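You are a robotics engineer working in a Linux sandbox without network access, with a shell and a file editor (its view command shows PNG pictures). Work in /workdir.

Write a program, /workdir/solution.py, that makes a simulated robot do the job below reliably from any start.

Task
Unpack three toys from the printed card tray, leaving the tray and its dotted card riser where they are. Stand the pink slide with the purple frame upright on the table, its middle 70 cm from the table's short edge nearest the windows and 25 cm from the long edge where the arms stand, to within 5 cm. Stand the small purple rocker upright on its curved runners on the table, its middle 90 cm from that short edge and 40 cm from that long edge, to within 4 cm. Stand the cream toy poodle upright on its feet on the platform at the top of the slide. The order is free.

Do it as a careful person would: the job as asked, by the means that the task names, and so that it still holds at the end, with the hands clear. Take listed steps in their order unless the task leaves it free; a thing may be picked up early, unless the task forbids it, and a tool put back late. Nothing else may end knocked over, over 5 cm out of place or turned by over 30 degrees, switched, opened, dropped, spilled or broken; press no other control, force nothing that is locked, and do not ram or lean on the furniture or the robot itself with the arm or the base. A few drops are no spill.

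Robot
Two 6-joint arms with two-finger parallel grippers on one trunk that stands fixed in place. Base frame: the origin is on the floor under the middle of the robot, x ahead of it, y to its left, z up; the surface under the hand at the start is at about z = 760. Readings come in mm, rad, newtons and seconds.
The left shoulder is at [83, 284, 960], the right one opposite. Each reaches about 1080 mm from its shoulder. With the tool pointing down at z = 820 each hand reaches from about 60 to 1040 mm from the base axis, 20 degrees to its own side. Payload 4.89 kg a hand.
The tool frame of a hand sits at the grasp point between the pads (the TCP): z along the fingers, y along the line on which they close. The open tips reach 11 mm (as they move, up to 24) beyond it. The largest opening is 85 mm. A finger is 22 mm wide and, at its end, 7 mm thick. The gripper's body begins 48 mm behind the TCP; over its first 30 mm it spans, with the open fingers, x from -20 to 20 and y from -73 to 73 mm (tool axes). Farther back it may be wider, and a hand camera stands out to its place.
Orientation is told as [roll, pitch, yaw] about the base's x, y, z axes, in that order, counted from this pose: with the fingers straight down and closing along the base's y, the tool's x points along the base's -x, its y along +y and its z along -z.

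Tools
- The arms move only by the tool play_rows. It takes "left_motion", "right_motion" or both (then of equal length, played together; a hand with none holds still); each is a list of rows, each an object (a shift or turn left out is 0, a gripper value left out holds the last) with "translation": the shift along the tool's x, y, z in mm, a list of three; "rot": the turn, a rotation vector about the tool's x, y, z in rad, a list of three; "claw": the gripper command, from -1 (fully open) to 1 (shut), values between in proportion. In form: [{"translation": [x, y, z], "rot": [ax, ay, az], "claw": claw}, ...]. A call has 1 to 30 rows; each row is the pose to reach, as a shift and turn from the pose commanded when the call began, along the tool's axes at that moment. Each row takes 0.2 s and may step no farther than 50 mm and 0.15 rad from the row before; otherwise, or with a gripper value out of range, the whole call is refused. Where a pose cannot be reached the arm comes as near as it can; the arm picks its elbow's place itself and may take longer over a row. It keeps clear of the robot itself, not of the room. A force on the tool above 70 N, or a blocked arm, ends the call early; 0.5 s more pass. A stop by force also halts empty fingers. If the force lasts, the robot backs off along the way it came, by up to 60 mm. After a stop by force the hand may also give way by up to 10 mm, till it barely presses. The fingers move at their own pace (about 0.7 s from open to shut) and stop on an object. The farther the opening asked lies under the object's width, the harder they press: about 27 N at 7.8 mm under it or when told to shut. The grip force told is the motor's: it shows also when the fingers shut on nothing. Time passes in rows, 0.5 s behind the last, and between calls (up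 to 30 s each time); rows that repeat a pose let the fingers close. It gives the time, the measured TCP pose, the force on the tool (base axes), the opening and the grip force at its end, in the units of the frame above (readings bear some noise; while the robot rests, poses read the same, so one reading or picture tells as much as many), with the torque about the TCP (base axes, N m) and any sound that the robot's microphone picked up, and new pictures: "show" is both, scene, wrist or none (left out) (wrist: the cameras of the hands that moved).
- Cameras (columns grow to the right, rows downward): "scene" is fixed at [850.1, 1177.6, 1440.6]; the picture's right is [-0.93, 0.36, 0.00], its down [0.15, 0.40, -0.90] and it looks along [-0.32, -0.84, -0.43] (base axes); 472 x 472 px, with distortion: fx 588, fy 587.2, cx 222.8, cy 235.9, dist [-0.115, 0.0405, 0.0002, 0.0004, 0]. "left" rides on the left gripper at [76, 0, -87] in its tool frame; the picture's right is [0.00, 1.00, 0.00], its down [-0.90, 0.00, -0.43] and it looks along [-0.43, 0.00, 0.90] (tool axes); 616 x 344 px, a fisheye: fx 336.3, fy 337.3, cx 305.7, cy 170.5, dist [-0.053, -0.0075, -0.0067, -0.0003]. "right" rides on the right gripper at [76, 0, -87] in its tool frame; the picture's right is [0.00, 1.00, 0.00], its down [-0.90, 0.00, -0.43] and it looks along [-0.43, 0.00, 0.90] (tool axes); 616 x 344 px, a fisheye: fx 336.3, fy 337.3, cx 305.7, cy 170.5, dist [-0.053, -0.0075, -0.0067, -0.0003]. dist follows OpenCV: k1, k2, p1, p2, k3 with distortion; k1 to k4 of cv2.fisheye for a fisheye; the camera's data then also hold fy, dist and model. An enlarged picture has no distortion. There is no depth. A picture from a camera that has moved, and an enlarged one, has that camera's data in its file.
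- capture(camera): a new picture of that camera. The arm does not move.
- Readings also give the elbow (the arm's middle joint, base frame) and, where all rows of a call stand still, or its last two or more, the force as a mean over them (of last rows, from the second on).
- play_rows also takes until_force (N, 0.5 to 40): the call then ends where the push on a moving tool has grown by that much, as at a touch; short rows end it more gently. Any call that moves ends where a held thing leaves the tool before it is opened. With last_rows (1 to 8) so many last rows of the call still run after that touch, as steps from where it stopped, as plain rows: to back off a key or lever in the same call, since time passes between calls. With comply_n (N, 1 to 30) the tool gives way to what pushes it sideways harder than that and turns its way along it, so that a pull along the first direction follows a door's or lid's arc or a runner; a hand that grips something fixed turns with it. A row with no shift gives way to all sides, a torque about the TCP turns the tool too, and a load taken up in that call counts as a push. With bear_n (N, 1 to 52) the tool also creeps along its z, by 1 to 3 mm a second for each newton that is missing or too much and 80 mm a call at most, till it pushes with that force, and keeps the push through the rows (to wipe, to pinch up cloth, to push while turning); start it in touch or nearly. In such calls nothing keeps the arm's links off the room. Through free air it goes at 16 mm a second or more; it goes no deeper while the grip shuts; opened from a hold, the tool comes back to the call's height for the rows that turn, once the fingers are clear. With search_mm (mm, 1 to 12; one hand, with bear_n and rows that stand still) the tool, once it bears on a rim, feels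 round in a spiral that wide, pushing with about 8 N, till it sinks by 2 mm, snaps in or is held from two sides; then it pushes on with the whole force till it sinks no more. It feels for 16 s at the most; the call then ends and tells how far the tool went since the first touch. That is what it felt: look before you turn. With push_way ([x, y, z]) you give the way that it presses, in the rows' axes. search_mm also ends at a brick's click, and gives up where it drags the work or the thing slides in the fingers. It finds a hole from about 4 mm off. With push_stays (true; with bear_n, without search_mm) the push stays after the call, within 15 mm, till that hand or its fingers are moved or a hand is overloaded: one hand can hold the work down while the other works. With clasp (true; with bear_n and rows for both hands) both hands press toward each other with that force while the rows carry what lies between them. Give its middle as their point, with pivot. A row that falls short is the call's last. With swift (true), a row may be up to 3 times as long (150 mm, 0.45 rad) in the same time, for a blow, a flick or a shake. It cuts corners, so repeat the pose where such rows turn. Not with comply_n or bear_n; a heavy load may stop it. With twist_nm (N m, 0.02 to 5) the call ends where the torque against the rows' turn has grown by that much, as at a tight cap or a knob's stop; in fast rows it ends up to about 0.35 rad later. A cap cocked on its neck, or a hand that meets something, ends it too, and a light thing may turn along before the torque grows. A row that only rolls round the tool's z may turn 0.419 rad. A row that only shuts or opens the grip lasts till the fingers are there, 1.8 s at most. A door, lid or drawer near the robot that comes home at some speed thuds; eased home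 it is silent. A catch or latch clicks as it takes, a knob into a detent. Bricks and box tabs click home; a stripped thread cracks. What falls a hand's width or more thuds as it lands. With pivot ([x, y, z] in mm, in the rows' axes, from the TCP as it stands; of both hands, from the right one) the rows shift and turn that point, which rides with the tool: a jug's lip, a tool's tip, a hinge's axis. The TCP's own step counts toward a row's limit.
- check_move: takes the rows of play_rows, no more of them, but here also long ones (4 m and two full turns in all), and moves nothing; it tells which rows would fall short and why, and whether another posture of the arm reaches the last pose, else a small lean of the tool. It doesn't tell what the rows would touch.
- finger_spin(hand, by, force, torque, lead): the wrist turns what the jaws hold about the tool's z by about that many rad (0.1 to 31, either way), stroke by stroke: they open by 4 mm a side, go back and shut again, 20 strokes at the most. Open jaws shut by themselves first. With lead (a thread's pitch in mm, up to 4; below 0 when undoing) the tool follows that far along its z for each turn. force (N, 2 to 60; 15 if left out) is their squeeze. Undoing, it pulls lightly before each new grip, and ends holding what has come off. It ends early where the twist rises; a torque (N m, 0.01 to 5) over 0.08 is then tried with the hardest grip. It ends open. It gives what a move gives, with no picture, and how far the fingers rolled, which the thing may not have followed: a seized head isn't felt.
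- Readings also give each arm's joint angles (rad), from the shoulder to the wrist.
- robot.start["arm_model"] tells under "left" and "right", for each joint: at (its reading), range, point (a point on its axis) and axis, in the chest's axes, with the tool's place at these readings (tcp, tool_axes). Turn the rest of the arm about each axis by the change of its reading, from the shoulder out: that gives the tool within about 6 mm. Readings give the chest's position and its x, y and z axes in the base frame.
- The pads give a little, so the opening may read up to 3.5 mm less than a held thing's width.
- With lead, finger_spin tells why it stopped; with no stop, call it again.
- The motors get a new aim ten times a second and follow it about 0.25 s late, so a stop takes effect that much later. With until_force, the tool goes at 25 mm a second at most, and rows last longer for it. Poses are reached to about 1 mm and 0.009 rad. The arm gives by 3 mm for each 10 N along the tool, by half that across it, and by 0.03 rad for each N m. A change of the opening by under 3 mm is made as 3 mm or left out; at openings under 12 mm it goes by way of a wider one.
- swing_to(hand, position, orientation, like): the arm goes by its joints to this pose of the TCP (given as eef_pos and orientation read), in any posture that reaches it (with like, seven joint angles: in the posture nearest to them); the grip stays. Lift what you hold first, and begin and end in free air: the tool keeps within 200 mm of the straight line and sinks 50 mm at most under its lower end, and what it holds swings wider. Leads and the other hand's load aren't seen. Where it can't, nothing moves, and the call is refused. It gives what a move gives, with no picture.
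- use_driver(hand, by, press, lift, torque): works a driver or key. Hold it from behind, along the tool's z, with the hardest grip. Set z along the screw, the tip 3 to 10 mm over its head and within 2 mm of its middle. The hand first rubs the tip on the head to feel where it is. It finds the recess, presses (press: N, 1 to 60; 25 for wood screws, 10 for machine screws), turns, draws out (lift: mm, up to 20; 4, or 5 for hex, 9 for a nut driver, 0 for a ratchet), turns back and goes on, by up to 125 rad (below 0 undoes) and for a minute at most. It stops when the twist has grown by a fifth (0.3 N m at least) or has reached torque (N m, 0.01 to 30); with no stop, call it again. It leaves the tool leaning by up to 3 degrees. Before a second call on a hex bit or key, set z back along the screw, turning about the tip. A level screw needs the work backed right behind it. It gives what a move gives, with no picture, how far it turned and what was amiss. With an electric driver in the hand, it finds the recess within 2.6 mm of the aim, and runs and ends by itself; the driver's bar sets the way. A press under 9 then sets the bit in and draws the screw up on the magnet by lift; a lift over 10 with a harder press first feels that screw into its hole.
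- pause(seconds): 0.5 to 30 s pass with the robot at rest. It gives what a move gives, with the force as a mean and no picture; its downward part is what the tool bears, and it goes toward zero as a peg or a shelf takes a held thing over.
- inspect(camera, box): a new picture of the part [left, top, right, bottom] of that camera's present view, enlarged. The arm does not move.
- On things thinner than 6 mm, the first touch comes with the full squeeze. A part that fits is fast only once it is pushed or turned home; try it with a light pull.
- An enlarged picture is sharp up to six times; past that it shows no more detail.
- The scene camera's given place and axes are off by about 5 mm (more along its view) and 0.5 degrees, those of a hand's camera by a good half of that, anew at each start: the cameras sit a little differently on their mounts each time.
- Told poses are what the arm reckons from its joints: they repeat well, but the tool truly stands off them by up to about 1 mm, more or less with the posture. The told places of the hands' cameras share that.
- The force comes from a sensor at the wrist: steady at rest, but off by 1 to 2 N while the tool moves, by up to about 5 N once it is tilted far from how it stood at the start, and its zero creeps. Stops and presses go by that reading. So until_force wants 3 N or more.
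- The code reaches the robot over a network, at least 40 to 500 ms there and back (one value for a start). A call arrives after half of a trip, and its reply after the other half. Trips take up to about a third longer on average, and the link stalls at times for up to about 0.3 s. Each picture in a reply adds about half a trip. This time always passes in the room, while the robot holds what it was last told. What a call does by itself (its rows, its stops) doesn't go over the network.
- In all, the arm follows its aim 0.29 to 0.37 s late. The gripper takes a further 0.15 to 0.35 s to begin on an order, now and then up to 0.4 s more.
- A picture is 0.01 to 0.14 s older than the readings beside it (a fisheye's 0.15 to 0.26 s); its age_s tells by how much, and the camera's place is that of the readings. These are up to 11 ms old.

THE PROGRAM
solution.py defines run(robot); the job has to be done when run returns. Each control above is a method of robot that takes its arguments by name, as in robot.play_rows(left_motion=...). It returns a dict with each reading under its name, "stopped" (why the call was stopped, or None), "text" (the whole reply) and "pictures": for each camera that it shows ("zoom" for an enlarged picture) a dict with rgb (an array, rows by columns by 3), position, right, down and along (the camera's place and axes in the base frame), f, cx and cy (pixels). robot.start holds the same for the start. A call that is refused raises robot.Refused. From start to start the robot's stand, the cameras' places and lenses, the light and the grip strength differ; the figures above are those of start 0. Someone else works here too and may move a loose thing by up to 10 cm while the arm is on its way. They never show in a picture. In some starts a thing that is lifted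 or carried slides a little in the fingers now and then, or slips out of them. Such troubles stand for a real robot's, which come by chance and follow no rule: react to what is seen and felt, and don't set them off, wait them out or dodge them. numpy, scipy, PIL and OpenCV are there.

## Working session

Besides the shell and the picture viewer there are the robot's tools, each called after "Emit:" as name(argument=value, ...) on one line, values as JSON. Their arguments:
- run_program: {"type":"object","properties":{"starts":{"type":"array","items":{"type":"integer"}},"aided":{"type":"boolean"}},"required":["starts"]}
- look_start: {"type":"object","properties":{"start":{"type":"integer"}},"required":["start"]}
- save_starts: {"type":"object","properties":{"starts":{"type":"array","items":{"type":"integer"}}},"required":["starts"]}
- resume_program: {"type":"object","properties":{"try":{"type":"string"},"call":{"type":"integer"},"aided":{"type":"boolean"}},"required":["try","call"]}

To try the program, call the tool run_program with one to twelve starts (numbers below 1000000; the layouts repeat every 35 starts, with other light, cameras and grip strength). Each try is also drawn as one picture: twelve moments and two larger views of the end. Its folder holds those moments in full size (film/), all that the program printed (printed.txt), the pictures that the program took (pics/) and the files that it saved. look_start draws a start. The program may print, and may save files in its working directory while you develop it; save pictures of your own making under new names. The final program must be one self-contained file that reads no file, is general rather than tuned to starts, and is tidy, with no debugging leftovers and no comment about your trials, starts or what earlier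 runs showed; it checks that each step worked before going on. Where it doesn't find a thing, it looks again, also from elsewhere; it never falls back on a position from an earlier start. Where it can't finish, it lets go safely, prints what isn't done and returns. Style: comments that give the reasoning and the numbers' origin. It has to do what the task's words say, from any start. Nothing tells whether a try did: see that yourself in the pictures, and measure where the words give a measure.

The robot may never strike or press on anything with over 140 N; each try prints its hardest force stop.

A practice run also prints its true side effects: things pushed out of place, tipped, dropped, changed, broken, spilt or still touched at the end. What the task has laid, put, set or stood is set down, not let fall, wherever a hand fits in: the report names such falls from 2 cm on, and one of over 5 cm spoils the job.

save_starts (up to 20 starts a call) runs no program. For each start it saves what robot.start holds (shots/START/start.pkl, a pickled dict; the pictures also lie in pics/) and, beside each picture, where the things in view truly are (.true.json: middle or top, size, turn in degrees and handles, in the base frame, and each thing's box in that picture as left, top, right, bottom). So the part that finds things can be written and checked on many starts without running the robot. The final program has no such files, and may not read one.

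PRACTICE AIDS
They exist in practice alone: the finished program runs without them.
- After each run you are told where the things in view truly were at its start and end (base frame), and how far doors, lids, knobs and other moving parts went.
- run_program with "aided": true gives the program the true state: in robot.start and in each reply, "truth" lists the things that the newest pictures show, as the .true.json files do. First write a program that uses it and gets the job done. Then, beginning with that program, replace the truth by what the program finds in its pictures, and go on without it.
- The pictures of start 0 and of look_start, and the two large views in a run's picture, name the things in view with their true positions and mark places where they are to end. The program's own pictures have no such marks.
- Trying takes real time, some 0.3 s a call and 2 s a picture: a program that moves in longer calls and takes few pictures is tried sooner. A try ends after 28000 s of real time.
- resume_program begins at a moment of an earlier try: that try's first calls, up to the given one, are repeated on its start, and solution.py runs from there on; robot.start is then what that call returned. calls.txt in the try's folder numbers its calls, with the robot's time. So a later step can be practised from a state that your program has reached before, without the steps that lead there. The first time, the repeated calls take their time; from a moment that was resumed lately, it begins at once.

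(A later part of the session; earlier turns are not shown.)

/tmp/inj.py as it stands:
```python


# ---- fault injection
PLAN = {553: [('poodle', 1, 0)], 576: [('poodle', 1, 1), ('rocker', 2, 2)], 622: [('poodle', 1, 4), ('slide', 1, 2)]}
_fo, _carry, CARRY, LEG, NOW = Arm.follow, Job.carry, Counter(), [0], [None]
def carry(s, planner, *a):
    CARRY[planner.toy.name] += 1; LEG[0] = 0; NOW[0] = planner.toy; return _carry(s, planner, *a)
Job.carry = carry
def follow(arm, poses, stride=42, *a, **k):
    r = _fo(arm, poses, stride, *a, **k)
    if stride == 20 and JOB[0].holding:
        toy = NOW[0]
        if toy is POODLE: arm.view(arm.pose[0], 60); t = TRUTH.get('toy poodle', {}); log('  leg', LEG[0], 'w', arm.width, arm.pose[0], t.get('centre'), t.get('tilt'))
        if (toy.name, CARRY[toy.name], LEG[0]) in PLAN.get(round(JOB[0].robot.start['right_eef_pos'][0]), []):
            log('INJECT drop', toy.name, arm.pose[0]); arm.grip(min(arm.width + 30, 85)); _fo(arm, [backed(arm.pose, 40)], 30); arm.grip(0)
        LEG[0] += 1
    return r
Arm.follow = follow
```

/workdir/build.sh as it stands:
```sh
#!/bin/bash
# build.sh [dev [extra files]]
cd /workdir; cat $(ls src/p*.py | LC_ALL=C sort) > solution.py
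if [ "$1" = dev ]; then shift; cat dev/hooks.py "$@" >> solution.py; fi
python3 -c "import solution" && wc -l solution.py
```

```bash
cd /workdir && cat src/p7.py src/p8.py
```

```text
# ---------------------------------------------------------------- planning a move

HEADROOM = 15                      # under a carried toy: room for it to slide by a third of a pad's length


def backed(tool, by=50):
    """The pose from which the fingers come in straight, and to which they draw back."""
    return shifted(tool, -by * tool[1][:, 2])


class Planner:
    """How to take one toy and where to set it down, in the scene as it stands.  Costs are on the
    scale of the grasps': 1 is as bad as the fingers pointing 40 degrees off their best way."""

    def __init__(self, scene, toy, goals):
        self.scene, self.toy, self.goals, self.relief = scene, toy, goals, scene.relief(without=toy)

    def tightness(self, pose, grasp):
        """The cost of how little room the hand has round the toy in this pose; inf for none."""
        tool, site = compose(pose, grasp.tool), grasp.site
        if tool[1][2, 2] > -0.4:                                   # the hand's body would be in the table
            return np.inf
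        cost = np.inf
        for margin, price in ((2, 1), (4, 0.5), (8, 0)):
            room = min(self.relief.room_for_arm(backed(tool, by), (site.opening, site.width), margin) for by in (0, 25, 50))
            if room < 1:
                break
            cost = min(cost, price + max(1 - room / 8, 0))
        return cost

    def in_sight(self, pose, grasp, mount):
        """Whether the camera can see the toy before the fingers come in."""
        eye = compose(backed(compose(pose, grasp.tool)), mount)[0]
        return self.relief.room(np.linspace(eye, placed(pose, self.toy.middle), 80)[:-6]) > 0

    def crowding(self, place):
        """The cost of how near other things stand to the toy in this place."""
        rooms = [self.relief.room_for_balls(self.toy.at(place), margin) for margin in (8, 30, 60)]
        return np.inf if rooms[0] < -3 else 0.3 * sum(room < -3 for room in rooms)

    def free_spots(self):
        """The three nearest spots of bare table that are well inside it, in easy reach of the arm,
        and on no goal that is still to be filled."""
        scene, here, reach = self.scene, self.scene.middle(self.toy), self.toy.radius + 60
        around = np.array([yawed(a) @ X * r for a in range(0, 360, 8) for r in np.linspace(0, reach, 10)])
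        kept_free = [other for other in GOALS if other is not self.toy and not
                     (other in scene.poses and np.linalg.norm((scene.middle(other) - scene.goal(other))[:2]) < 50)]
        spots = [scene.on_table(a, b) for a in range(350, 1300, 40) for b in range(160, 481, 40)]
        spots = [spot for spot in spots if np.linalg.norm((spot - FOOT)[:2]) < 780
                 and self.relief.height(spot + around, 14).max() == TABLE_Z
                 and all(np.linalg.norm(spot - scene.goal(other)) > other.radius + reach for other in kept_free)]
        goal, found = scene.goal(self.toy if self.toy in GOALS else SLIDE), []
        for spot in sorted(spots, key=lambda spot: 1.5 * np.linalg.norm(spot - here) + np.linalg.norm(spot - goal)):
            if all(np.linalg.norm(spot - other) > 70 for other in found):
                found.append(spot)
        return found[:3]

    def stages(self):
        """Groups of places: first the goal, then rests on the open table, from which a new grip leads on."""
        spots = self.free_spots()
        return [self.goals] + [[self.toy.resting(down, yaw, spot) for down in stage for spot in spots for yaw in range(0, 360, 20)]
                               for stage in self.toy.stages]

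    def placings(self, tool, grasp, places):
        """(cost, place) for the places in which a toy so held can be set down, best first."""
        found, q = [], joints_for(tool)
        for place in places:
            cost = self.tightness(place, grasp)
            if cost < np.inf:
                travel = 0 if q is None else np.abs(joints_for(compose(place, grasp.tool)) - q).max()
                found.append((cost + self.crowding(place) + 0.4 * travel, place))
        return sorted((f for f in found if f[0] < np.inf), key=lambda f: f[0])

    def options(self, pose, places, price, mount):
        """(cost, grasp, place) for the ways from a pose to the places with the better grasps, best first."""
        found, least, grasps = [], np.inf, 0
        for grasp in sorted(self.toy.grasps, key=price):
            if grasps == 6 or price(grasp) >= least:
                break
            cost = price(grasp) + self.tightness(pose, grasp)
            if cost < np.inf and self.in_sight(pose, grasp, mount):
                placings = self.placings(compose(pose, grasp.tool), grasp, places)
                found += [(cost + more, grasp, place) for more, place in placings]
                if placings:
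                    least, grasps = min(least, cost + placings[0][0]), grasps + 1
        return sorted(found, key=lambda f: f[0])

    def moves(self, mount, misses):
        """(grasp, place) in the order in which they are to be tried.  A stage short of the goal
        also costs what the move on from it will.  misses: how often each site has failed; one that
        has failed four times is given up, lest the tries push things out of place."""
        pose, stages, waiting = self.scene.poses[self.toy], self.stages(), []

        def price(grasp):
            return grasp.cost + 0.7 * misses[id(grasp.site)] if misses[id(grasp.site)] < 4 else np.inf

        for k, places in enumerate(stages):
            onward, found = {}, []
            for cost, grasp, place in self.options(pose, places, price, mount):
                if 0 < k < len(stages) - 1 and stages[k - 1]:
                    if id(place) not in onward:
                        onward[id(place)] = self.options(place, stages[k - 1][::2], price, mount)
                    if not onward[id(place)]:
                        continue
                    cost += onward[id(place)][0][0]
                found.append((cost + k ** 2, grasp, place))
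                if len(found) == 12:
                    break
            waiting = sorted(waiting + found, key=lambda f: f[0])
            while waiting and (waiting[0][0] < 2.5 * (k + 1) or k == len(stages) - 1):
                yield waiting.pop(0)[1:]

    def way(self, tool, grasp, place):
        """The way with the toy in hand, to hover over the place.  It stays low, and it leaves the
        tray over the low front flap, so that a toy that slips falls little and stays on the table."""
        toy, scene, held, via = self.toy, self.scene, inverse(grasp.tool), []
        middle = placed(compose(tool, held), toy.middle)
        if scene.in_tray(middle, toy.radius):
            a, b, _ = placed(inverse(scene.poses[TRAY]), middle)
            if b > -145 - toy.radius and abs(a) < 215:
                via = [tool[0] + scene.poses[TRAY][1] @ [np.clip(a, -100, 100) - a, out - b, 0]
                       for out in (0, -160 - toy.radius) if out < b - 30]
        hover = shifted(compose(place, grasp.tool), HEADROOM * UP)
        return route(self.relief, tool, hover, grasp.site.width, HEADROOM, toy.swept(grasp), via)[:-1]


# ---------------------------------------------------------------- the job

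TOYS = (SLIDE, ROCKER, POODLE)     # the slide frees the way to the others, and carries the poodle
# Wide views as (eye, where it looks): the table's corner twice, the goals twice, the tray.
SURVEY = [((400, -480, 1280), (400, -480)), ((620, -620, 1230), (520, -680)), ((520, -150, 1250), (720, -150)),
          ((420, 50, 1250), (560, 200)), ((380, 130, 1280), (380, 130))]
ELSEWHERE = [np.array(shift) for shift in ((0, 0, 0), (-50, 60, -40), (40, -80, -60))]
# Turns of the hand for close views; the camera's tilt makes them views from different sides.
ROUNDS = [(-90, 0, 90, -45, 45, -135), (-135, -45, 45, 135, 0, -90), (-110, -20, 70, 20, -160, 160)]


def apart(toy, a, b):
    """How far a toy's middle has gone between two poses."""
    return np.linalg.norm(placed(a, toy.middle) - placed(b, toy.middle))


class Job:
    def __init__(self, robot):
        self.robot, self.arm, self.scene = robot, Arm(robot, 'right'), Scene()
        self.misses = Counter()                                    # failed holds, by site
        self.fallen = set()                                        # to be set down anew, wherever they landed
        self.last_seen, self.unconfirmed, self.holding = {}, {}, None

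    # ---- looking

    def go(self, goal, opening=85):
        """Take the empty hand to a pose, well above all that is known."""
        way = route(self.scene.relief(), self.arm.pose, goal, max(opening, self.arm.width), 50)
        if not (way and self.arm.may_go(way)):
            return False
        return self.arm.follow(way[:1]) and self.arm.follow(way[1:], opening=opening)

    def wide_views(self, stations, shift):
        views = []
        for eye, target in stations:
            along = unit(np.array([*target, TABLE_Z]) - eye)
            right = unit(np.cross(X, along))
            camera = eye + shift, np.stack([right, np.cross(along, right), along], axis=1)
            if self.go(compose(camera, inverse(self.arm.mount))):
                views.append(self.arm.view())
        return views

    def close_views(self, place, radius, yaws, count=3, distance=330):
        """Enlarged views with the fingers down, or leant toward the arm's foot where that is too far."""
        views, (eye, axes) = [], self.arm.mount
        leans = [turn(unit(np.cross(UP, FOOT - place)) * np.radians(a)) for a in (0, 15, 30)]
        for yaw in yaws:
            tools = [(place - R @ (eye + distance * axes[:, 2]), R) for R in leans @ upright_tool(place, yaw)[1]]
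            tools = [tool for tool in tools if joints_for(tool) is not None]
            if len(views) < count and tools and self.go(tools[0]):
                views.append(self.arm.view(place, radius))
        return views

    def park_left_arm(self):
        """One hand does the job; the other waits high up and out to its side."""
        left, park = Arm(self.robot, 'left'), upright_tool((250, 800, 1150), 70)
        if not left.follow([shifted(left.pose, max(park[0][2] - left.pose[0][2], 0) * UP), park]):
            print('The left arm did not get fully out of the way.')
        self.arm.reading = left.reading

    def survey(self):
        scene, arm, views = self.scene, self.arm, []
        for shift in ELSEWHERE:
            views = self.wide_views(SURVEY, shift)
            if len(views) < 4:
                continue
            table = np.median(np.vstack([v.picture['rgb'][100:200, 200:420].reshape(-1, 3) for v in views[:3]]), axis=0)
            scene.white = table / table[1]
            if scene.find_corner(views[:2]) and scene.find_tray(views[-2:], views[-1].eye):
                break
        else:
            raise Stuck("the table's corner or the tray was not found")
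        toys_end = placed(scene.poses[TRAY], np.array([-100, 15, 30]))
        close = self.close_views(toys_end, 190, (-100, -35, 30, 95, -135, 0, 60), 4, 370)
        arm.mount = correct_mount(close, arm.mount)
        views = [View(v.picture, v.tool, v.width, arm.mount) for v in views + close]
        views, close = views[:-len(close)], views[-len(close):]
        scene.find_corner(views[:2])
        scene.find_tray(views[-2:], scene.middle(TRAY))
        for toy in TOYS:
            self.last_seen[toy] = toys_end
            for place in scene.blobs(toy, views[-2:], toys_end)[:3]:
                pose = scene.identify(toy, close, place)
                if pose is not None:
                    scene.poses[toy], self.last_seen[toy] = pose, placed(pose, toy.middle)
                    break
            else:
                self.locate(toy)
        scene.map_clutter(views)

    def examine(self, toy, place, yaws):
        views = self.close_views(place, toy.spread + 45, yaws)
        pose = self.scene.identify(toy, views, place)
        if pose is not None:
            self.scene.poses[toy], self.last_seen[toy] = pose, placed(pose, toy.middle)
        return pose is not None

    def locate(self, toy):
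        """Look where the toy should be; failing that, look round from above and try what has its colour."""
        scene, near = self.scene, self.last_seen[toy]
        if self.examine(toy, near, ROUNDS[0]):
            return True
        x, y = np.clip(near[:2], (330, -600), (560, 250))          # where the camera can look straight down
        for shift, yaws in zip(ELSEWHERE, ROUNDS[1:] + ROUNDS[:1]):
            stations = [((x, y - 80, 1230), near[:2]), ((x - 30, y + 40, 1250), near[:2])]
            views = self.wide_views(stations + (SURVEY if shift.any() else []), shift)
            if any(self.examine(toy, place, yaws) for place in scene.blobs(toy, views, near)[:3]):
                return True
        scene.poses.pop(toy, None)
        return False

    def look_round(self, moved_toy):
        """A toy is not where it was left: whatever else is near may have been moved with it."""
        scene = self.scene
        if scene.in_tray(scene.middle(moved_toy), 100):
            x, y, _ = scene.middle(TRAY)
            for shift in ELSEWHERE:
                views = self.wide_views([((x + 40, y - 200, 1250), (x + 40, y - 50)), ((x, y - 120, 1280), (x, y - 120))], shift)
                if scene.find_tray(views, scene.middle(TRAY)):
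                    break
        for toy in TOYS:
            if toy is not moved_toy and np.linalg.norm(self.last_seen[toy] - scene.middle(moved_toy)) < 300:
                self.locate(toy)

    # ---- judging

    def in_place(self, toy):
        """Whether the toy, as last seen, stands as the task asks, with 12 mm of the tolerance left
        for what the cameras get wrong."""
        scene = self.scene
        if toy not in scene.poses or toy in self.fallen or toy is POODLE and not self.in_place(SLIDE):
            return False
        origin, R = scene.poses[toy]
        if toy is POODLE:
            off = placed(inverse(scene.poses[SLIDE]), origin) - PLATFORM
            return angle(R[:, 2], UP) < 15 and np.all(np.abs(off) < (20, 18, 8))
        return (angle(R[:, 2], UP) < 20 and abs(origin[2] - TABLE_Z) < 8
                and np.linalg.norm((scene.middle(toy) - scene.goal(toy))[:2]) < GOALS[toy][2] - 12)

    def goals(self, toy):
        """The poses in which the toy may end.  The poodle faces along the slide, so that the
        fingers that hold its nose and tail stay out from between the plates."""
        if toy is not POODLE:
            return [toy.resting(-UP, yaw, self.scene.goal(toy)) for yaw in range(0, 360, 15)]
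        return [compose(self.scene.poses[SLIDE], (PLATFORM, yawed(yaw))) for yaw in (0, 180) if self.in_place(SLIDE)]

    def poodle_hinders(self):
        """Whether the poodle is on a slide that has yet to be moved, or on the slide's goal."""
        scene, poodle = self.scene, self.last_seen[POODLE]
        if self.in_place(SLIDE) or scene.in_tray(poodle):
            return False
        return (np.linalg.norm(poodle - scene.goal(SLIDE)) < 130
                or poodle[2] > TABLE_Z + 45 and np.linalg.norm(poodle - self.last_seen[SLIDE]) < 230)

    # ---- handling

    def move(self, toy):
        """One pick and one set-down, to the goal or a stage nearer to it; False if there is no way."""
        scene, arm = self.scene, self.arm
        planner, relief = Planner(scene, toy, self.goals(toy)), scene.relief()
        for grasp, place in planner.moves(arm.mount, self.misses):
            tool, opening = compose(scene.poses[toy], grasp.tool), grasp.site.opening
            way_in, way_on = route(relief, arm.pose, backed(tool), opening, 40), planner.way(tool, grasp, place)
            if way_in and way_on and arm.may_go([*way_in, tool]) and arm.may_go([tool, *way_on]):
                if arm.follow(way_in, 30, opening) and self.pick(toy, grasp):
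                    self.carry(planner, grasp, place, way_on)
                return True
        return False

    def pick(self, toy, grasp):
        scene, arm, site = self.scene, self.arm, grasp.site
        pose, start = scene.poses[toy], arm.pose
        # Someone may have moved it meanwhile.  Where a second look from above has shown that
        # nobody did, it was the close view that was poor.
        if toy not in self.unconfirmed or apart(toy, self.unconfirmed.pop(toy), pose) > 4:
            seen = scene.confirm(toy, arm.view(scene.middle(toy), toy.radius + 30))
            if seen is None or apart(toy, seen, pose) > 7 or angle(seen[1] @ site.closing, pose[1] @ site.closing) > 10:
                self.unconfirmed[toy] = pose
                return False
        if arm.follow([compose(pose, grasp.tool)], 5, until_force=6):
            arm.grip(0)
            if abs(arm.width - site.width) < 4.5:                  # the pads give by up to 3.5 mm
                self.holding = site
                return True
            arm.grip(site.opening)
        self.misses[id(site)] += 1
        arm.follow([start], 15)
        return False

    def carry(self, planner, grasp, place, way):
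        """Lift, go in short legs, and see after each how the toy sits in the fingers."""
        scene, arm, toy, site, width = self.scene, self.arm, planner.toy, grasp.site, self.arm.width
        self.fallen.add(toy)                                       # till it is felt to stand
        for legs in range(40):
            length = 6 if legs else 1
            went, way, held = arm.follow(way[:length], 20), way[length:], inverse(grasp.tool)
            scene.poses[toy] = compose(arm.pose, held)
            if not went:
                arm.grip(0)                                        # fingers that have lost it take a while to shut
            if arm.width < site.width / 4:
                self.misses[id(site)] += 0.5
                self.last_seen[toy] = np.r_[scene.middle(toy)[:2], scene.support(scene.middle(toy)) + 20]
                self.holding = None
                del scene.poses[toy]
                return
            # In the hand's shade the poodle has no telling colour; but it cannot tilt unless the opening shrinks.
            seen = held if toy is POODLE else scene.in_hand(
                toy, arm.view() if toy is SLIDE else arm.view(scene.middle(toy), toy.radius + 35), held, site)
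            astray = not went or abs(arm.width - width) > 3.5
            if astray or legs > 15:                                # settle for the nearest bare table
                planner.goals, width = [], arm.width
            if astray or seen is not held:
                grasp = grasp._replace(tool=inverse(seen))
                place, way = self.replan(planner, grasp)
            if not way and place is not None and scene.support(placed(place, toy.middle)) > TABLE_Z + 50:
                hover = arm.pose
                if self.platform_stands(place) and (self.lower(toy, grasp, 8) or arm.width < site.width / 4):
                    break
                # The slide may now be anywhere within 10 cm: keep over all that and stand the poodle aside.
                arm.follow([hover], 15)
                anywhere = [*scene.middle(SLIDE)[:2], TABLE_Z + 138 - 200, 200]
                planner.goals, planner.relief = [], scene.relief(toy, anywhere)
                place, way = self.replan(planner, grasp)
            if not way:
                self.lower(toy, grasp, 30)
                break
        scene.poses[toy] = compose(arm.pose, inverse(grasp.tool))
        self.last_seen[toy] = scene.middle(toy)
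        self.let_go()

    def replan(self, planner, grasp):
        """A new place and the way there.  If no rest suits the hold, the toy is put down as it hangs."""
        arm, toy = self.arm, planner.toy
        now = compose(arm.pose, inverse(grasp.tool))
        as_it_hangs = [shifted(now, (spot - placed(now, toy.middle)) * [1, 1, 0] - UP * (now[0][2] - TABLE_Z))
                       for spot in planner.free_spots()]
        fitting = (place for places in planner.stages() for _, place in planner.placings(arm.pose, grasp, places)[:4])
        for place in itertools.chain(fitting, as_it_hangs):
            way = planner.way(arm.pose, grasp, place)
            if way and arm.may_go(way):
                return place, way
        return None, []

    def platform_stands(self, place):
        seen = self.scene.confirm(SLIDE, self.arm.view())
        return seen is not None and np.linalg.norm(placed(seen, PLATFORM) - place[0]) < 7

    def lower(self, toy, grasp, beyond):
        """Down till the toy bears on something, at most so far beyond where it should.  True if it
        does, still held, and no more than 16 mm early: a toy can slide that far in the fingers."""
        arm, start = self.arm, self.arm.pose
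        drop = self.scene.relief(toy).room_for_balls(toy.at(compose(start, inverse(grasp.tool))))
        stands = (self.feel_down(drop + beyond) and start[0][2] - arm.pose[0][2] > drop - 16
                  and arm.width > grasp.site.width / 4 and 'left the tool' not in arm.reading['text'])
        if stands:
            self.fallen.discard(toy)
        return stands

    def feel_down(self, depth):
        """Rows of 1.5 mm keep the push at the touch near 10 N, in spite of the arm's lag."""
        return not self.arm.follow([shifted(self.arm.pose, -depth * UP)], 1.5, until_force=4)

    def let_go(self):
        self.arm.grip(min(max(self.holding.opening, self.arm.width + 14), 85))
        self.holding = None
        self.arm.follow([backed(self.arm.pose)], 12)

    def bring(self, toy):
        """Look and move in turn till the toy is seen in place; True if nothing had to be done."""
        for attempt in range(7):
            before = self.last_seen[toy]
            if not self.locate(toy):
                return False
            if np.linalg.norm(self.last_seen[toy] - before) > 15:
                self.look_round(toy)
            if self.in_place(toy):
                return attempt == 0
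            if toy is SLIDE and self.poodle_hinders() or toy is POODLE and not (self.in_place(SLIDE) or self.poodle_hinders()):
                return False
            if not self.move(toy):
                self.fallen.discard(toy)                           # nothing more can be done about that
                return False
        return False

    def work(self):
        self.park_left_arm()
        self.survey()
        # The last round only looks: it finds all three in place after the last touch.
        for _ in range(4):
            if all([self.bring(toy) for toy in TOYS]):
                return

    def leave(self):
        """Set down what the hand still holds, and go up out of the way."""
        if self.holding:
            self.feel_down(self.arm.pose[0][2] - TABLE_Z)
            self.let_go()
        self.arm.follow([shifted(self.arm.pose, max(TABLE_Z + 300 - self.arm.pose[0][2], 0) * UP)])


def run(robot):
    job = Job(robot)
    for step in (job.work, job.leave):
        try:
            step()
        except (Stuck, robot.Refused) as trouble:
            print('Stopped:', trouble)
    undone = [toy.name for toy in TOYS if not job.in_place(toy)]
    print('Not in place: ' + ', '.join(undone) if undone else 'All three toys stand where they should.')
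```

```bash
cd /workdir && cat dev/hooks.py dev/inject.py dev/lg.sh dev/sub.py
```

```text
# ======================= DEV ONLY =======================
import pickle, time, traceback
LOG, VIEWS, TRUTH, CLOCK = [], [], {}, [0]
HT = {'slide': 138, 'rocker': 45, 'poodle': 38}
np.set_printoptions(precision=1, suppress=True, linewidth=200)
def log(*a): LOG.append('%6.1f ' % CLOCK[0] + ' '.join(str(x) for x in a))
def yaw_of(R): return round(np.degrees(np.arctan2(R[1, 0], R[0, 0])))
def versus(toy, pose):
    if pose is None: return 'NONE'
    c = placed(pose, UP * HT[toy.name] / 2); o = '%s y%d t%d' % (c.round().astype(int), yaw_of(pose[1]), angle(pose[1][:, 2], UP))
    t = TRUTH.get('toy ' + toy.name)
    if t: o += ' | err %s y%+d t%d/%d' % ((c - t['centre']).round().astype(int), (yaw_of(pose[1]) - t['yaw'] + 90) % 180 - 90, angle(pose[1][:, 2], UP), t['tilt'])
    return o
class Spy:
    def __init__(s, robot): s.r, s.start, s.Refused, s.n = robot, robot.start, robot.Refused, 0
    def __getattr__(s, name):
        def call(**k):
            r = getattr(s.r, name)(**k); s.n += 1
            CLOCK[0] = r.get('clock', CLOCK[0])
            for t in r.get('truth') or []: TRUTH[t['name']] = t
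            if r.get('stopped'): log('   #%d stop:' % s.n, r['stopped'][:60], 'F', r.get('right_wrist_force'), 'at', r.get('right_eef_pos'))
            if name == 'check_move' and 'fall short' in r['text']: log('   check:', r['text'][r['text'].find('fall short'):][:110].replace('\n', ' '))
            if name == 'play_rows':
                for l in r['text'].split('\n'):
                    if 'reach' in l or 'sound' in l.lower() or 'heard' in l: log('   #%d' % s.n, l[:130])
            return r
        return call
COST = [0]
def wrap(cls, name, after):
    f = getattr(cls, name)
    def g(self, *a, **k):
        t0 = time.process_time(); r = f(self, *a, **k); after(self, r, time.process_time() - t0, *a); return r
    setattr(cls, name, g)
def keep(arm, v, dt, *a):
    v.no = len(VIEWS); p = dict(v.picture); p['rgb'] = cv2.imencode('.png', p['rgb'])[1]
    VIEWS.append(dict(picture=p, tool=v.tool, width=v.width, mount=arm.mount, clock=CLOCK[0],
                      truth={n: t for n, t in TRUTH.items() if n.startswith(('toy', 'dotted', 'printed'))}))
CALLS = []
def note(kind, sc, toy, views, *extra):
    CALLS.append(dict(kind=kind, toy=toy.name, views=[getattr(v, 'no', None) for v in views], poses={t.name: p for t, p in sc.poses.items()}, white=sc.white, extra=extra))
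    return '@%d' % (len(CALLS) - 1)
_refine = refine
def refine(*a, **k):
    r = _refine(*a, **k); COST[0] = r[1]; return r
def site_no(toy, site): return [id(s) for s in toy.sites].index(id(site))
wrap(Arm, 'view', keep)
wrap(Arm, 'grip', lambda s, r, dt, w: log('  grip', w, '->', s.width, s.reading['right_grip_force'], 'z', s.pose[0][2]))
wrap(Scene, 'identify', lambda s, r, dt, toy, views, place: log(' identify', note('identify', s, toy, views, place), toy.name, len(views), 'c%.2f' % COST[0], versus(toy, r) if r is not None else 'NONE at %s' % place))
wrap(Scene, 'confirm', lambda s, r, dt, toy, view: log(' confirm', note('confirm', s, toy, [view]), toy.name, 'c%.2f' % COST[0], versus(toy, r)))
wrap(Scene, 'in_hand', lambda s, r, dt, toy, view, held, site: log('  in_hand', note('in_hand', s, toy, [view], held, site_no(toy, site)), 'same' if r is held else 'CHANGED', 'w', view.width, versus(toy, compose(view.tool, r))))
wrap(Scene, 'find_corner', lambda s, r, dt, *a: log('corner', r and (s.corner[0], round(np.degrees(np.arctan2(s.corner[1][1, 0], s.corner[1][0, 0])), 1))))
wrap(Scene, 'find_tray', lambda s, r, dt, *a: log('tray', r, [(s.poses[t][0][:2], yaw_of(s.poses[t][1]), TRUTH.get(n, {}).get('centre')) for t, n in ((TRAY, 'printed card tray'), (RISER, 'dotted card riser')) if t in s.poses]))
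wrap(Job, 'pick', lambda s, r, dt, toy, g: log('PICK', toy.name, 'site', site_no(toy, g.site), 'z', (g.tool[1][:, 2] * 10).round(), 'x', (g.tool[1][:, 0] * 10).round(), 'c%.1f' % g.cost, r))
wrap(Job, 'move', lambda s, r, dt, toy: r or log('NO MOVE', toy.name))
wrap(Job, 'replan', lambda s, r, dt, pl, g: log('  replan', versus(pl.toy, r[0]).split('|')[0]))
wrap(Job, 'lower', lambda s, r, dt, toy, g, b: log('SET', toy.name, r, versus(toy, compose(s.arm.pose, inverse(g.tool))).split('|')[0]))
wrap(Job, 'go', lambda s, r, dt, goal, *a: r or log('   no go', goal[0], yaw_of(-goal[1])))
_run, _init, JOB = run, Job.__init__, []
def init(s, robot): _init(s, robot); JOB.append(s)
Job.__init__ = init
def run(robot):
    try: _run(Spy(robot))
    except Exception: log(traceback.format_exc()); print(traceback.format_exc()[-700:])
    log('end cpu %.0f' % time.process_time())
    open('log.txt', 'w').write('\n'.join(LOG) + '\n')
    pickle.dump(dict(views=VIEWS, calls=CALLS, clutter=JOB[0].scene.clutter), open('rec.pkl', 'wb'))


# ---- fault injection
PLAN = %s
_fo, _carry, CARRY, LEG, NOW = Arm.follow, Job.carry, Counter(), [0], [None]
def carry(s, planner, *a):
    CARRY[planner.toy.name] += 1; LEG[0] = 0; NOW[0] = planner.toy; return _carry(s, planner, *a)
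Job.carry = carry
def follow(arm, poses, stride=42, *a, **k):
    r = _fo(arm, poses, stride, *a, **k)
    if stride == 20 and JOB[0].holding:
        toy = NOW[0]
        if toy is POODLE: arm.view(arm.pose[0], 60); t = TRUTH.get('toy poodle', {}); log('  leg', LEG[0], 'w', arm.width, arm.pose[0], t.get('centre'), t.get('tilt'))
        for f in PLAN.get(round(JOB[0].robot.start['right_eef_pos'][0]), []):
          if f[:3] == (toy.name, CARRY[toy.name], LEG[0]):
            if len(f) > 3: _fo(arm, [(arm.pose[0] + f[4] * UP, arm.pose[1] @ turn(Y * np.radians(f[3])))], 20)
            log('INJECT drop', toy.name, arm.pose[0]); arm.grip(min(arm.width + 30, 85)); _fo(arm, [backed(arm.pose, 40)], 30); arm.grip(0)
        LEG[0] += 1
    return r
Arm.follow = follow
#!/bin/bash
# lg.sh runprefix : condensed logs
for d in /workdir/runs/$1*; do echo "== $(basename $d)"; grep -v -E "no go|check:|  grip [1-9]|corner|^ *[0-9.]+ tray True" $d/log.txt | sed -E 's/stop: stopped in row [0-9]+ \(right hand\): the force on the tool changed?/touch/; s/  +/ /g' | cut -c1-${2:-130}; done
def sub(p,a,b):
    p=p if p.startswith('/') else '/workdir/src/'+p; s=open(p).read(); assert s.count(a)==1,(p,a,s.count(a)); open(p,'w').write(s.replace(a,b))
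def between(p,a,b,new):
    p=p if p.startswith('/') else '/workdir/src/'+p; s=open(p).read(); i=s.index(a); j=s.index(b,i) if b else len(s); open(p,'w').write(s[:i]+new+s[j:])
```

```bash
cd /workdir && grep -h -E "leg|INJECT|SET poodle" runs/016*/log.txt | cut -c1-140; python3 - <<'E'
P={470:[('poodle',1,1,45,10)],554:[('poodle',1,2,45,0)],604:[('poodle',1,4),('rocker',1,1,40,0)]}
open('/tmp/inj.py','w').write(open('dev/inject.py').read().replace('%s',repr(P),1))
E
./build.sh dev /tmp/inj.py
```

```text
 366.6   leg 0 w 46.0 [327.5 187.1 840.7] [327.0, 187.0, 826.0] 1
 366.6 INJECT drop poodle [327.5 187.1 840.7]
 411.7   leg 0 w 46.0 [326.9 187.  840.3] [327.0, 187.0, 826.0] 1
 414.9   leg 1 w 46.0 [483.7 132.8 825.6] [484.0, 133.0, 811.0] 1
 418.4   leg 2 w 46.0 [578.5  32.9 846.4] [578.0, 33.0, 831.0] 1
 421.6   leg 3 w 46.0 [584.  -67.6 943.1] [584.0, -67.0, 928.0] 1
 424.3   leg 4 w 46.0 [ 588.3 -156.6  934.3] [588.0, -156.0, 919.0] 1
 434.4 SET poodle True [ 589 -156  866] y44 t0 
 240.5 INJECT drop rocker [628.7 -43.4 830.9]
 331.8   leg 0 w 46.0 [278.1 136.7 839.9] [278.0, 137.0, 825.0] 0
 334.7   leg 1 w 46.0 [433.7  83.9 825.8] [434.0, 84.0, 811.0] 1
 334.7 INJECT drop poodle [433.7  83.9 825.8]
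 454.7   leg 0 w 46.0 [436.7 153.  810.2] [436.0, 153.0, 796.0] 0
 457.6   leg 1 w 46.0 [543.3  98.7 808.1] [543.0, 99.0, 794.0] 0
 461.0   leg 2 w 46.0 [539.9 -84.9 906.9] [540.0, -85.0, 893.0] 2
 463.8   leg 3 w 46.0 [ 538.8 -208.9  936.4] [539.0, -208.0, 923.0] 2
 473.6 SET poodle True [ 538 -209  865] y44 t0 
 110.4 INJECT drop slide [687.5  46.4 871.1]
 415.4   leg 0 w 46.0 [327.8 135.9 840.1] [328.0, 136.0, 825.0] 0
 418.8   leg 1 w 46.0 [504.4  76.3 829.6] [505.0, 76.0, 815.0] 0
 422.4   leg 2 w 46.0 [577.5 -40.6 852.5] [578.0, -40.0, 838.0] 0
 425.9   leg 3 w 46.0 [ 585.2 -164.3  947.2] [585.0, -164.0, 932.0] 1
 427.9   leg 4 w 46.0 [ 587.3 -206.   935.9] [588.0, -206.0, 921.0] 0
 427.9 INJECT drop poodle [ 587.3 -206.   935.9]
1582 solution.py
```

Emit:
run_program(starts=[26,27,28], aided=true)

```text
start 26: the program ran to its end; ended at 757 s after 344 calls; force stops 0; side effects: none; picture: runs/017_start26/film.png
truly, at the start (base frame, mm): toy rocker middle [360.0, 120.0, 809.0], turned 72.0 degrees; marble table centre top [780.0, 110.0, 760.0], turned 90.0 degrees; toy slide middle [488.0, 148.0, 794.0], turned 72.0 degrees; marble table window end top [700.0, -430.0, 760.0], turned 90.0 degrees; toy poodle middle [378.0, 186.0, 811.0], turned -80.0 degrees; slide platform top [490.0, 211.0, 794.0], turned 72.0 degrees; cut plastic tie middle [518.0, 347.0, 765.0], turned 90.0 degrees; cut plastic tie middle [529.0, 374.0, 765.0], turned 90.0 degrees; printed card tray middle [477.0, 253.0, 808.0], turned 72.0 degrees; cut plastic tie middle [523.0, 409.0, 765.0], turned 90.0 degrees; tray front flap middle [613.0, 219.0, 771.0], turned to 14.0 degrees (shut 0.0, open 85.0); cut plastic tie middle [543.0, 440.0, 765.0],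 turned 90.0 degrees; cut plastic tie middle [449.0, 420.0, 765.0], turned 90.0 degrees; tray side flap middle [550.0, 500.0, 792.0], turned to 41.0 degrees (shut 0.0, open 85.0); tray corner tab middle [414.0, 524.0, 817.0], turned to 30.0 degrees (shut 0.0, open 85.0); tray front tab middle [673.0, 452.0, 774.0], turned to 38.0 degrees (shut 0.0, open 85.0)
truly, at the end (base frame, mm): toy rocker middle [748.0, 0.0, 783.0], turned 31.0 degrees; marble table centre top [780.0, 110.0, 760.0], turned 90.0 degrees; toy slide middle [597.0, -203.0, 829.0], turned 30.0 degrees; marble table window end top [700.0, -430.0, 760.0], turned 90.0 degrees; toy poodle middle [649.0, -171.0, 865.0], turned -150.0 degrees; slide platform top [649.0, -172.0, 847.0], turned 30.0 degrees; blue dress doll head middle [723.0, -400.0, 774.0], turned to 0.9 degrees (shut 0.0, open 50.0); blue dress doll left arm middle [759.0, -384.0, 769.0], turned to -18.9 degrees (shut 0.0, open 170.0); blue dress doll left hair lock middle [743.0, -386.0, 762.0], turned to 0.0 degrees (shut 0.0, open 80.0); blue dress doll left leg middle [797.0, -392.0, 784.0], turned to 37.0 degrees (shut 0.0, open 90.0); blue dress doll left hair lock end middle [763.0, -380.0, 763.0], turned to -0.0 degrees (shut 0.0, open 130.0); blue dress doll middle [760.0, -400.0, 773.0], turned 90.0 degrees; blue dress doll right leg middle [796.0, -408.0, 785.0], turned to 39.0 degrees (shut 0.0, open 90.0); blue dress doll right arm middle [759.0, -416.0, 769.0], turned to -18.7 degrees (shut 0.0, open 170.0); blue dress doll right hair lock middle [743.0, -420.0, 762.0], turned to -0.0 degrees (shut 0.0, open 80.0); blue dress doll right hair lock end middle [765.0, -434.0, 763.0], turned to 0.0 degrees (shut 0.0, open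 130.0)
truly, parts that move: tray front flap turns from 0 (shut) to 85 (open) degrees: 14 at the start, 14 to 14 on the way, 14 at the end; tray side flap turns from 0 (shut) to 85 (open) degrees: 41 at the start, 41 to 41.1 on the way, 41.1 at the end; tray corner tab turns from 0 (shut) to 85 (open) degrees: 30 at the start, 30 to 30 on the way, 30 at the end; tray front tab turns from 0 (shut) to 85 (open) degrees: 38 at the start, 38 to 38 on the way, 38 at the end; blue dress doll head turns from 0 (shut) to 50 (open) degrees: 0.9 at the start, 0.9 to 0.9 on the way, 0.9 at the end; blue dress doll right hair lock end turns from 0 (shut) to 130 (open) degrees: 0 at the start, 0 to 0 on the way, 0 at the end; blue dress doll right hair lock turns from 0 (shut) to 80 (open) degrees: -0 at the start, -0 to -0 on the way, -0 at the end; blue dress doll right leg turns from 0 (shut) to 90 (open) degrees: 39 at the start, 39 to 39 on the way, 39 at the end
All three toys stand where they should.

start 27: the program ran to its end; ended at 653 s after 378 calls; force stops 0; side effects: puppy tipped; picture: runs/017_start27/film.png
truly, at the start (base frame, mm): toy rocker middle [310.0, 120.0, 809.0], turned 72.0 degrees; marble table centre top [730.0, 110.0, 760.0], turned 90.0 degrees; toy slide middle [438.0, 148.0, 794.0], turned 72.0 degrees; marble table window end top [650.0, -430.0, 760.0], turned 90.0 degrees; toy poodle middle [328.0, 186.0, 811.0], turned -80.0 degrees; slide platform top [440.0, 211.0, 794.0], turned 72.0 degrees; tray side flap middle [500.0, 500.0, 792.0], turned to 41.0 degrees (shut 0.0, open 85.0); tray front tab middle [623.0, 452.0, 774.0], turned to 38.0 degrees (shut 0.0, open 85.0); cut plastic tie middle [493.0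, 440.0, 765.0], turned 90.0 degrees; cut plastic tie middle [473.0, 409.0, 765.0], turned 90.0 degrees; cut plastic tie middle [479.0, 374.0, 765.0], turned 90.0 degrees; cut plastic tie middle [468.0, 347.0, 765.0], turned 90.0 degrees; tray corner tab middle [364.0, 524.0, 817.0], turned to 30.0 degrees (shut 0.0, open 85.0); cut plastic tie middle [399.0, 420.0, 765.0], turned 90.0 degrees; tray front flap middle [563.0, 219.0, 771.0], turned to 14.0 degrees (shut 0.0, open 85.0); big doll head middle [796.0, 372.0, 775.0], turned to -0.0 degrees (shut 0.0, open 50.0)
truly, at the end (base frame, mm): toy rocker middle [689.0, 0.0, 783.0], turned 61.0 degrees; marble table centre top [730.0, 110.0, 760.0], turned 90.0 degrees; toy slide middle [539.0, -204.0, 829.0], turned 45.0 degrees; marble table window end top [650.0, -430.0, 760.0], turned 90.0 degrees; toy poodle middle [549.0, 110.0, 774.0], turned 157.0 degrees; slide platform top [582.0, -161.0, 847.0], turned 45.0 degrees; tray front flap middle [563.0, 219.0, 771.0], turned to 14.0 degrees (shut 0.0, open 85.0); dotted card riser middle [306.0, 153.0, 777.0], turned 72.0 degrees; printed card tray middle [427.0, 253.0, 808.0], turned 72.0 degrees; cut plastic tie middle [468.0, 347.0, 765.0], turned 90.0 degrees; cut plastic tie middle [479.0, 374.0, 765.0], turned 90.0 degrees; tray corner tab middle [364.0, 524.0, 817.0], turned to 30.0 degrees (shut 0.0, open 85.0)
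truly, parts that move: tray side flap turns from 0 (shut) to 85 (open) degrees: 41 at the start, 41 to 41.1 on the way, 41.1 at the end; tray front tab turns from 0 (shut) to 85 (open) degrees: 38 at the start, 38 to 38 on the way, 38 at the end; tray corner tab turns from 0 (shut) to 85 (open) degrees: 30 at the start, 30 to 30 on the way, 30 at the end; tray front flap turns from 0 (shut) to 85 (open) degrees: 14 at the start, 14 to 14 on the way, 14 at the end; big doll head turns from 0 (shut) to 50 (open) degrees: -0 at the start, -0 to -0 on the way, -0 at the end; blue dress doll head turns from 0 (shut) to 50 (open) degrees: 0.9 at the start, 0.9 to 0.9 on the way, 0.9 at the end; blue dress doll left arm turns from 0 (shut) to 170 (open) degrees: -18.9 at the start, -18.9 to -18.9 on the way, -18.9 at the end; blue dress doll left hair lock turns from 0 (shut) to 80 (open) degrees: 0 at the start, 0 to 0 on the way, 0 at the end
Not in place: poodle

start 28: the program ran to its end; ended at 636 s after 349 calls; force stops 0; side effects: none; picture: runs/017_start28/film.png
truly, at the start (base frame, mm): toy rocker middle [310.0, 70.0, 809.0], turned 72.0 degrees; marble table centre top [730.0, 60.0, 760.0], turned 90.0 degrees; toy slide middle [438.0, 98.0, 794.0], turned 72.0 degrees; marble table window end top [650.0, -480.0, 760.0], turned 90.0 degrees; toy poodle middle [328.0, 136.0, 811.0], turned -80.0 degrees; slide platform top [440.0, 161.0, 794.0], turned 72.0 degrees; tray front tab middle [623.0, 402.0, 774.0], turned to 38.0 degrees (shut 0.0, open 85.0); tray side flap middle [500.0, 450.0, 792.0], turned to 41.0 degrees (shut 0.0, open 85.0); cut plastic tie middle [493.0, 390.0, 765.0], turned 90.0 degrees; cut plastic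 tie middle [473.0, 359.0, 765.0], turned 90.0 degrees; cut plastic tie middle [479.0, 324.0, 765.0], turned 90.0 degrees; cut plastic tie middle [468.0, 297.0, 765.0], turned 90.0 degrees; big doll head middle [796.0, 322.0, 775.0], turned to -0.0 degrees (shut 0.0, open 50.0); tray front flap middle [563.0, 169.0, 771.0], turned to 14.0 degrees (shut 0.0, open 85.0); tray corner tab middle [364.0, 474.0, 817.0], turned to 30.0 degrees (shut 0.0, open 85.0); cut plastic tie middle [399.0, 370.0, 765.0], turned 90.0 degrees
truly, at the end (base frame, mm): toy rocker middle [700.0, -48.0, 783.0], turned 31.0 degrees; marble table centre top [730.0, 60.0, 760.0], turned 90.0 degrees; toy slide middle [550.0, -250.0, 829.0], turned 30.0 degrees; marble table window end top [650.0, -480.0, 760.0], turned 90.0 degrees; toy poodle middle [601.0, -219.0, 865.0], turned -151.0 degrees; slide platform top [602.0, -219.0, 847.0], turned 30.0 degrees; blue dress doll head middle [673.0, -450.0, 774.0], turned to 0.9 degrees (shut 0.0, open 50.0); blue dress doll left arm middle [709.0, -434.0, 769.0], turned to -18.9 degrees (shut 0.0, open 170.0); blue dress doll left hair lock middle [693.0, -436.0, 762.0], turned to 0.0 degrees (shut 0.0, open 80.0); blue dress doll left leg middle [747.0, -442.0, 784.0], turned to 37.0 degrees (shut 0.0, open 90.0); blue dress doll left hair lock end middle [713.0, -430.0, 763.0], turned to -0.0 degrees (shut 0.0, open 130.0); blue dress doll middle [710.0, -450.0, 773.0], turned 90.0 degrees; blue dress doll right leg middle [746.0, -458.0, 785.0], turned to 39.0 degrees (shut 0.0, open 90.0); blue dress doll right arm middle [709.0, -466.0, 769.0], turned to -18.7 degrees (shut 0.0, open 170.0); blue dress doll right hair lock middle [693.0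, -470.0, 762.0], turned to -0.0 degrees (shut 0.0, open 80.0); blue dress doll right hair lock end middle [715.0, -484.0, 763.0], turned to 0.0 degrees (shut 0.0, open 130.0)
truly, parts that move: tray front tab turns from 0 (shut) to 85 (open) degrees: 38 at the start, 38 to 38 on the way, 38 at the end; tray side flap turns from 0 (shut) to 85 (open) degrees: 41 at the start, 41 to 41.1 on the way, 41.1 at the end; big doll head turns from 0 (shut) to 50 (open) degrees: -0 at the start, -0 to -0 on the way, -0 at the end; tray front flap turns from 0 (shut) to 85 (open) degrees: 14 at the start, 14 to 14 on the way, 14 at the end; tray corner tab turns from 0 (shut) to 85 (open) degrees: 30 at the start, 30 to 30 on the way, 30 at the end; blue dress doll left arm turns from 0 (shut) to 170 (open) degrees: -18.9 at the start, -18.9 to -18.9 on the way, -18.9 at the end; blue dress doll head turns from 0 (shut) to 50 (open) degrees: 0.9 at the start, 0.9 to 0.9 on the way, 0.9 at the end; blue dress doll left hair lock turns from 0 (shut) to 80 (open) degrees: 0 at the start, 0 to 0 on the way, 0 at the end
All three toys stand where they should.
```

```bash
cd /workdir; for s in 26 27 28; do echo == $s; dev/lg.sh 017_start$s 150 | awk '/INJECT/{p=1} p' | grep -v in_hand | head -60; done
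```

```text
== 26
 535.9 INJECT drop poodle [555.7 131.5 838.7]
 539.1 #249 right hand out of reach, approached as far as the arm can: row 1 (row 1: joint 3 at its end (1 is at the shoulder); short by 7.0 m
 541.5 grip 0 -> 0.0 25.3 z 848.1
 572.0 identify @41 poodle 3 c0.32 [543 125 781] y100 t0 | err [0 0 0] y+0 t0/0
 583.5 confirm @42 poodle c0.27 [543 124 781] y103 t0 | err [ 0 -1 0] y+3 t0/0
 590.4 grip 0 -> 45.9 32.9 z 795.1
 590.4 PICK poodle site 0 z [ 0. -0. -10.] x [ 0. 10. -0.] c0.0 True
 592.1 leg 0 w 45.9 [543.2 124.5 825.4] [542.0, 124.0, 812.0] 1
 596.0 leg 1 w 45.9 [625.4 56.7 815.6] [625.0, 56.0, 802.0] 1
 600.0 leg 2 w 45.9 [636.6 -52.9 899.5] [636.0, -53.0, 886.0] 1
 603.7 leg 3 w 45.9 [ 647.4 -153.7 945.9] [647.0, -153.0, 932.0] 0
 606.2 leg 4 w 45.9 [ 649.5 -171.7 936. ] [649.0, -171.0, 922.0] 0
 606.2 confirm @43 slide c0.11 [ 597 -202 829] y30 t0 | err [0 1 0] y+0 t0/0
 618.5 #284 touch F [-0.1, -0.1, 1.9] at [650.2, -171.3, 879.0]
 618.5 SET poodle True [ 650 -171 865] y29 t0 
 646.4 identify @44 poodle 3 c0.28 [ 650 -171 866] y30 t0 | err [1 0 1] y+0 t0/0
 684.3 identify @45 slide 3 c0.25 [ 597 -202 829] y30 t0 | err [0 1 0] y+0 t0/0
 715.9 identify @46 rocker 3 c0.09 [748 0 782] y31 t0 | err [ 0 0 -1] y+0 t0/4
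 753.4 identify @47 poodle 3 c0.24 [ 650 -171 866] y30 t0 | err [1 0 1] y+0 t0/0
 756.6 end cpu 42
== 27
 322.7 INJECT drop poodle [577.5 13.9 850.9]
 327.2 grip 0 -> 0.0 21.1 z 879.1
 348.0 identify @29 poodle 3 c0.22 NONE at [595.5 10.8 780. ]
 383.7 identify @30 poodle 3 c0.40 [550 109 773] y-113 t116 | err [ 1 -1 -1] y-90 t116/82
 412.8 identify @31 rocker 3 c0.10 [689 -1 782] y61 t0 | err [ 0 -1 -1] y+0 t0/4
 412.8 NO MOVE poodle
 443.5 identify @32 slide 3 c0.18 [ 539 -204 829] y44 t0 | err [0 0 0] y-1 t0/0
 468.3 identify @33 rocker 3 c0.10 [689 -1 782] y61 t0 | err [ 0 -1 -1] y+0 t0/4
 492.8 identify @34 poodle 3 c0.29 [550 109 774] y-25 t80 | err [ 1 -1 0] y-2 t80/82
 492.8 NO MOVE poodle
 522.1 identify @35 slide 3 c0.15 [ 541 -206 829] y46 t0 | err [ 2 -2 0] y+1 t0/0
 546.8 identify @36 rocker 3 c0.10 [690 -1 782] y61 t0 | err [ 1 -1 -1] y+0 t0/4
 571.3 identify @37 poodle 3 c0.21 [549 109 774] y-27 t78 | err [ 0 -1 0] y-4 t78/82
 571.3 NO MOVE poodle
 600.4 identify @38 slide 3 c0.19 [ 539 -203 829] y43 t0 | err [0 1 0] y-2 t0/0
 625.3 identify @39 rocker 3 c0.11 [689 -1 782] y61 t0 | err [ 0 -1 -1] y+0 t0/4
 649.7 identify @40 poodle 3 c0.20 [550 109 775] y-24 t82 | err [ 1 -1 1] y-1 t82/82
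 649.7 NO MOVE poodle
 652.9 end cpu 47
== 28
 203.1 INJECT drop rocker [461.8 85.6 822.5]
 207.7 grip 0 -> 0.0 19.8 z 852.4
 235.9 identify @16 rocker 3 c0.42 [439 67 780] y66 t89 | err [ 0 -1 0] y+0 t89/89
 270.1 identify @17 poodle 3 c0.16 [328 136 811] y100 t0 | err [ 0 -1 0] y+0 t0/0
 278.6 confirm @18 rocker c0.09 [439 68 780] y66 t89 | err [0 0 0] y+0 t89/89
 283.6 grip 0 -> 25.2 26.3 z 792.3
 283.6 PICK rocker site 0 z [ 0. 10. 0.] x [-10. 0. 0.] c0.0 True
 296.3 #163 touch F [0.2, 0.4, 1.0] at [665.0, -45.0, 790.0]
 296.3 SET rocker True [659 -38 778] y40 t89 
 326.7 identify @22 rocker 3 c0.10 [658 -39 778] y40 t89 | err [-1 0 1] y+0 t89/89
 336.9 confirm @23 rocker c1.17 NONE
 336.9 PICK rocker site 1 z [ 0. 8. -6.] x [-0. 6. 8.] c0.7 False
 357.9 identify @24 rocker 3 c0.92 [638 41 778] y71 t89 | err [-1 -1 1] y+0 t89/89
 368.8 confirm @25 rocker c0.10 [639 42 778] y75 t89 | err [0 0 1] y+4 t89/89
 374.3 grip 0 -> 42.4 27.2 z 793.0
 374.3 PICK rocker site 1 z [ 0. 8. -6.] x [-0. 6. 8.] c0.7 True
 389.8 #215 touch F [-0.4, -0.9, 0.5] at [705.7, -61.9, 808.1]
 389.8 SET rocker True [698 -49 784] y30 t0 
 414.9 identify @31 rocker 3 c0.10 [700 -48 782] y31 t0 | err [ 0 0 -1] y+0 t0/4
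 441.9 identify @32 poodle 3 c0.16 [328 136 811] y99 t0 | err [ 0 -1 0] y-1 t0/0
 451.9 confirm @33 poodle c0.29 [327 136 811] y94 t0 | err [-1 -1 0] y-6 t0/0
 457.7 grip 0 -> 46.0 26.3 z 825.6
 457.7 PICK poodle site 0 z [ 0. -0. -10.] x [ 0. 10. -0.] c0.0 True
 458.9 leg 0 w 46.0 [327.1 136.1 840.1] [327.0, 136.0, 825.0] 1
 462.6 leg 1 w 46.0 [518.1 74. 828.7] [518.0, 74.0, 814.0] 0
 466.3 leg 2 w 46.0 [583.2 -42.3 851.6] [583.0, -42.0, 837.0] 1
 469.9 leg 3 w 46.0 [ 595. -172.1 946.8] [595.0, -171.0, 932.0] 0
 472.0 leg 4 w 46.0 [ 601.4 -220. 936.8] [602.0, -219.0, 921.0] 0
 472.0 INJECT drop poodle [ 601.4 -220. 936.8]
 477.0 grip 0 -> 0.0 19.3 z 976.4
 496.4 identify @34 poodle 3 c0.26 [ 603 -220 866] y31 t0 | err [ 0 -1 1] y+0 t0/0
 510.2 confirm @35 poodle c0.39 [ 603 -219 866] y31 t0 | err [0 0 1] y+0 t0/0
 515.9 grip 0 -> 46.0 27.2 z 885.6
 515.9 PICK poodle site 0 z [ 0. -0. -10.] x [ 0. 10. -0.] c0.4 True
 517.1 leg 0 w 46.0 [ 603. -219.5 900.5] [603.0, -219.0, 880.0] 0
 518.6 leg 1 w 46.0 [ 600.7 -219.5 900.4] [601.0, -219.0, 880.0] 0
 518.6 confirm @36 slide c0.23 [ 549 -250 829] y30 t0 | err [-1 0 0] y+0 t0/0
 522.6 #290 touch F [0.8, 0.9, 0.3] at [601.1, -219.4, 885.8]
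 522.6 SET poodle True [ 601 -220 866] y30 t0 
 545.7 identify @37 poodle 3 c0.20 [ 601 -220 866] y30 t0 | err [ 0 -1 1] y+1 t0/0
 574.6 identify @38 slide 3 c0.22 [ 548 -250 829] y30 t0 | err [-2 0 0] y+0 t0/0
 601.4 identify @39 rocker 3 c0.12 [700 -49 782] y31 t0 | err [ 0 -1 -1] y+0 t0/4
 633.4 identify @40 poodle 3 c0.21 [ 601 -220 866] y30 t0 | err [ 0 -1 1] y+1 t0/0
 635.7 end cpu 44
```

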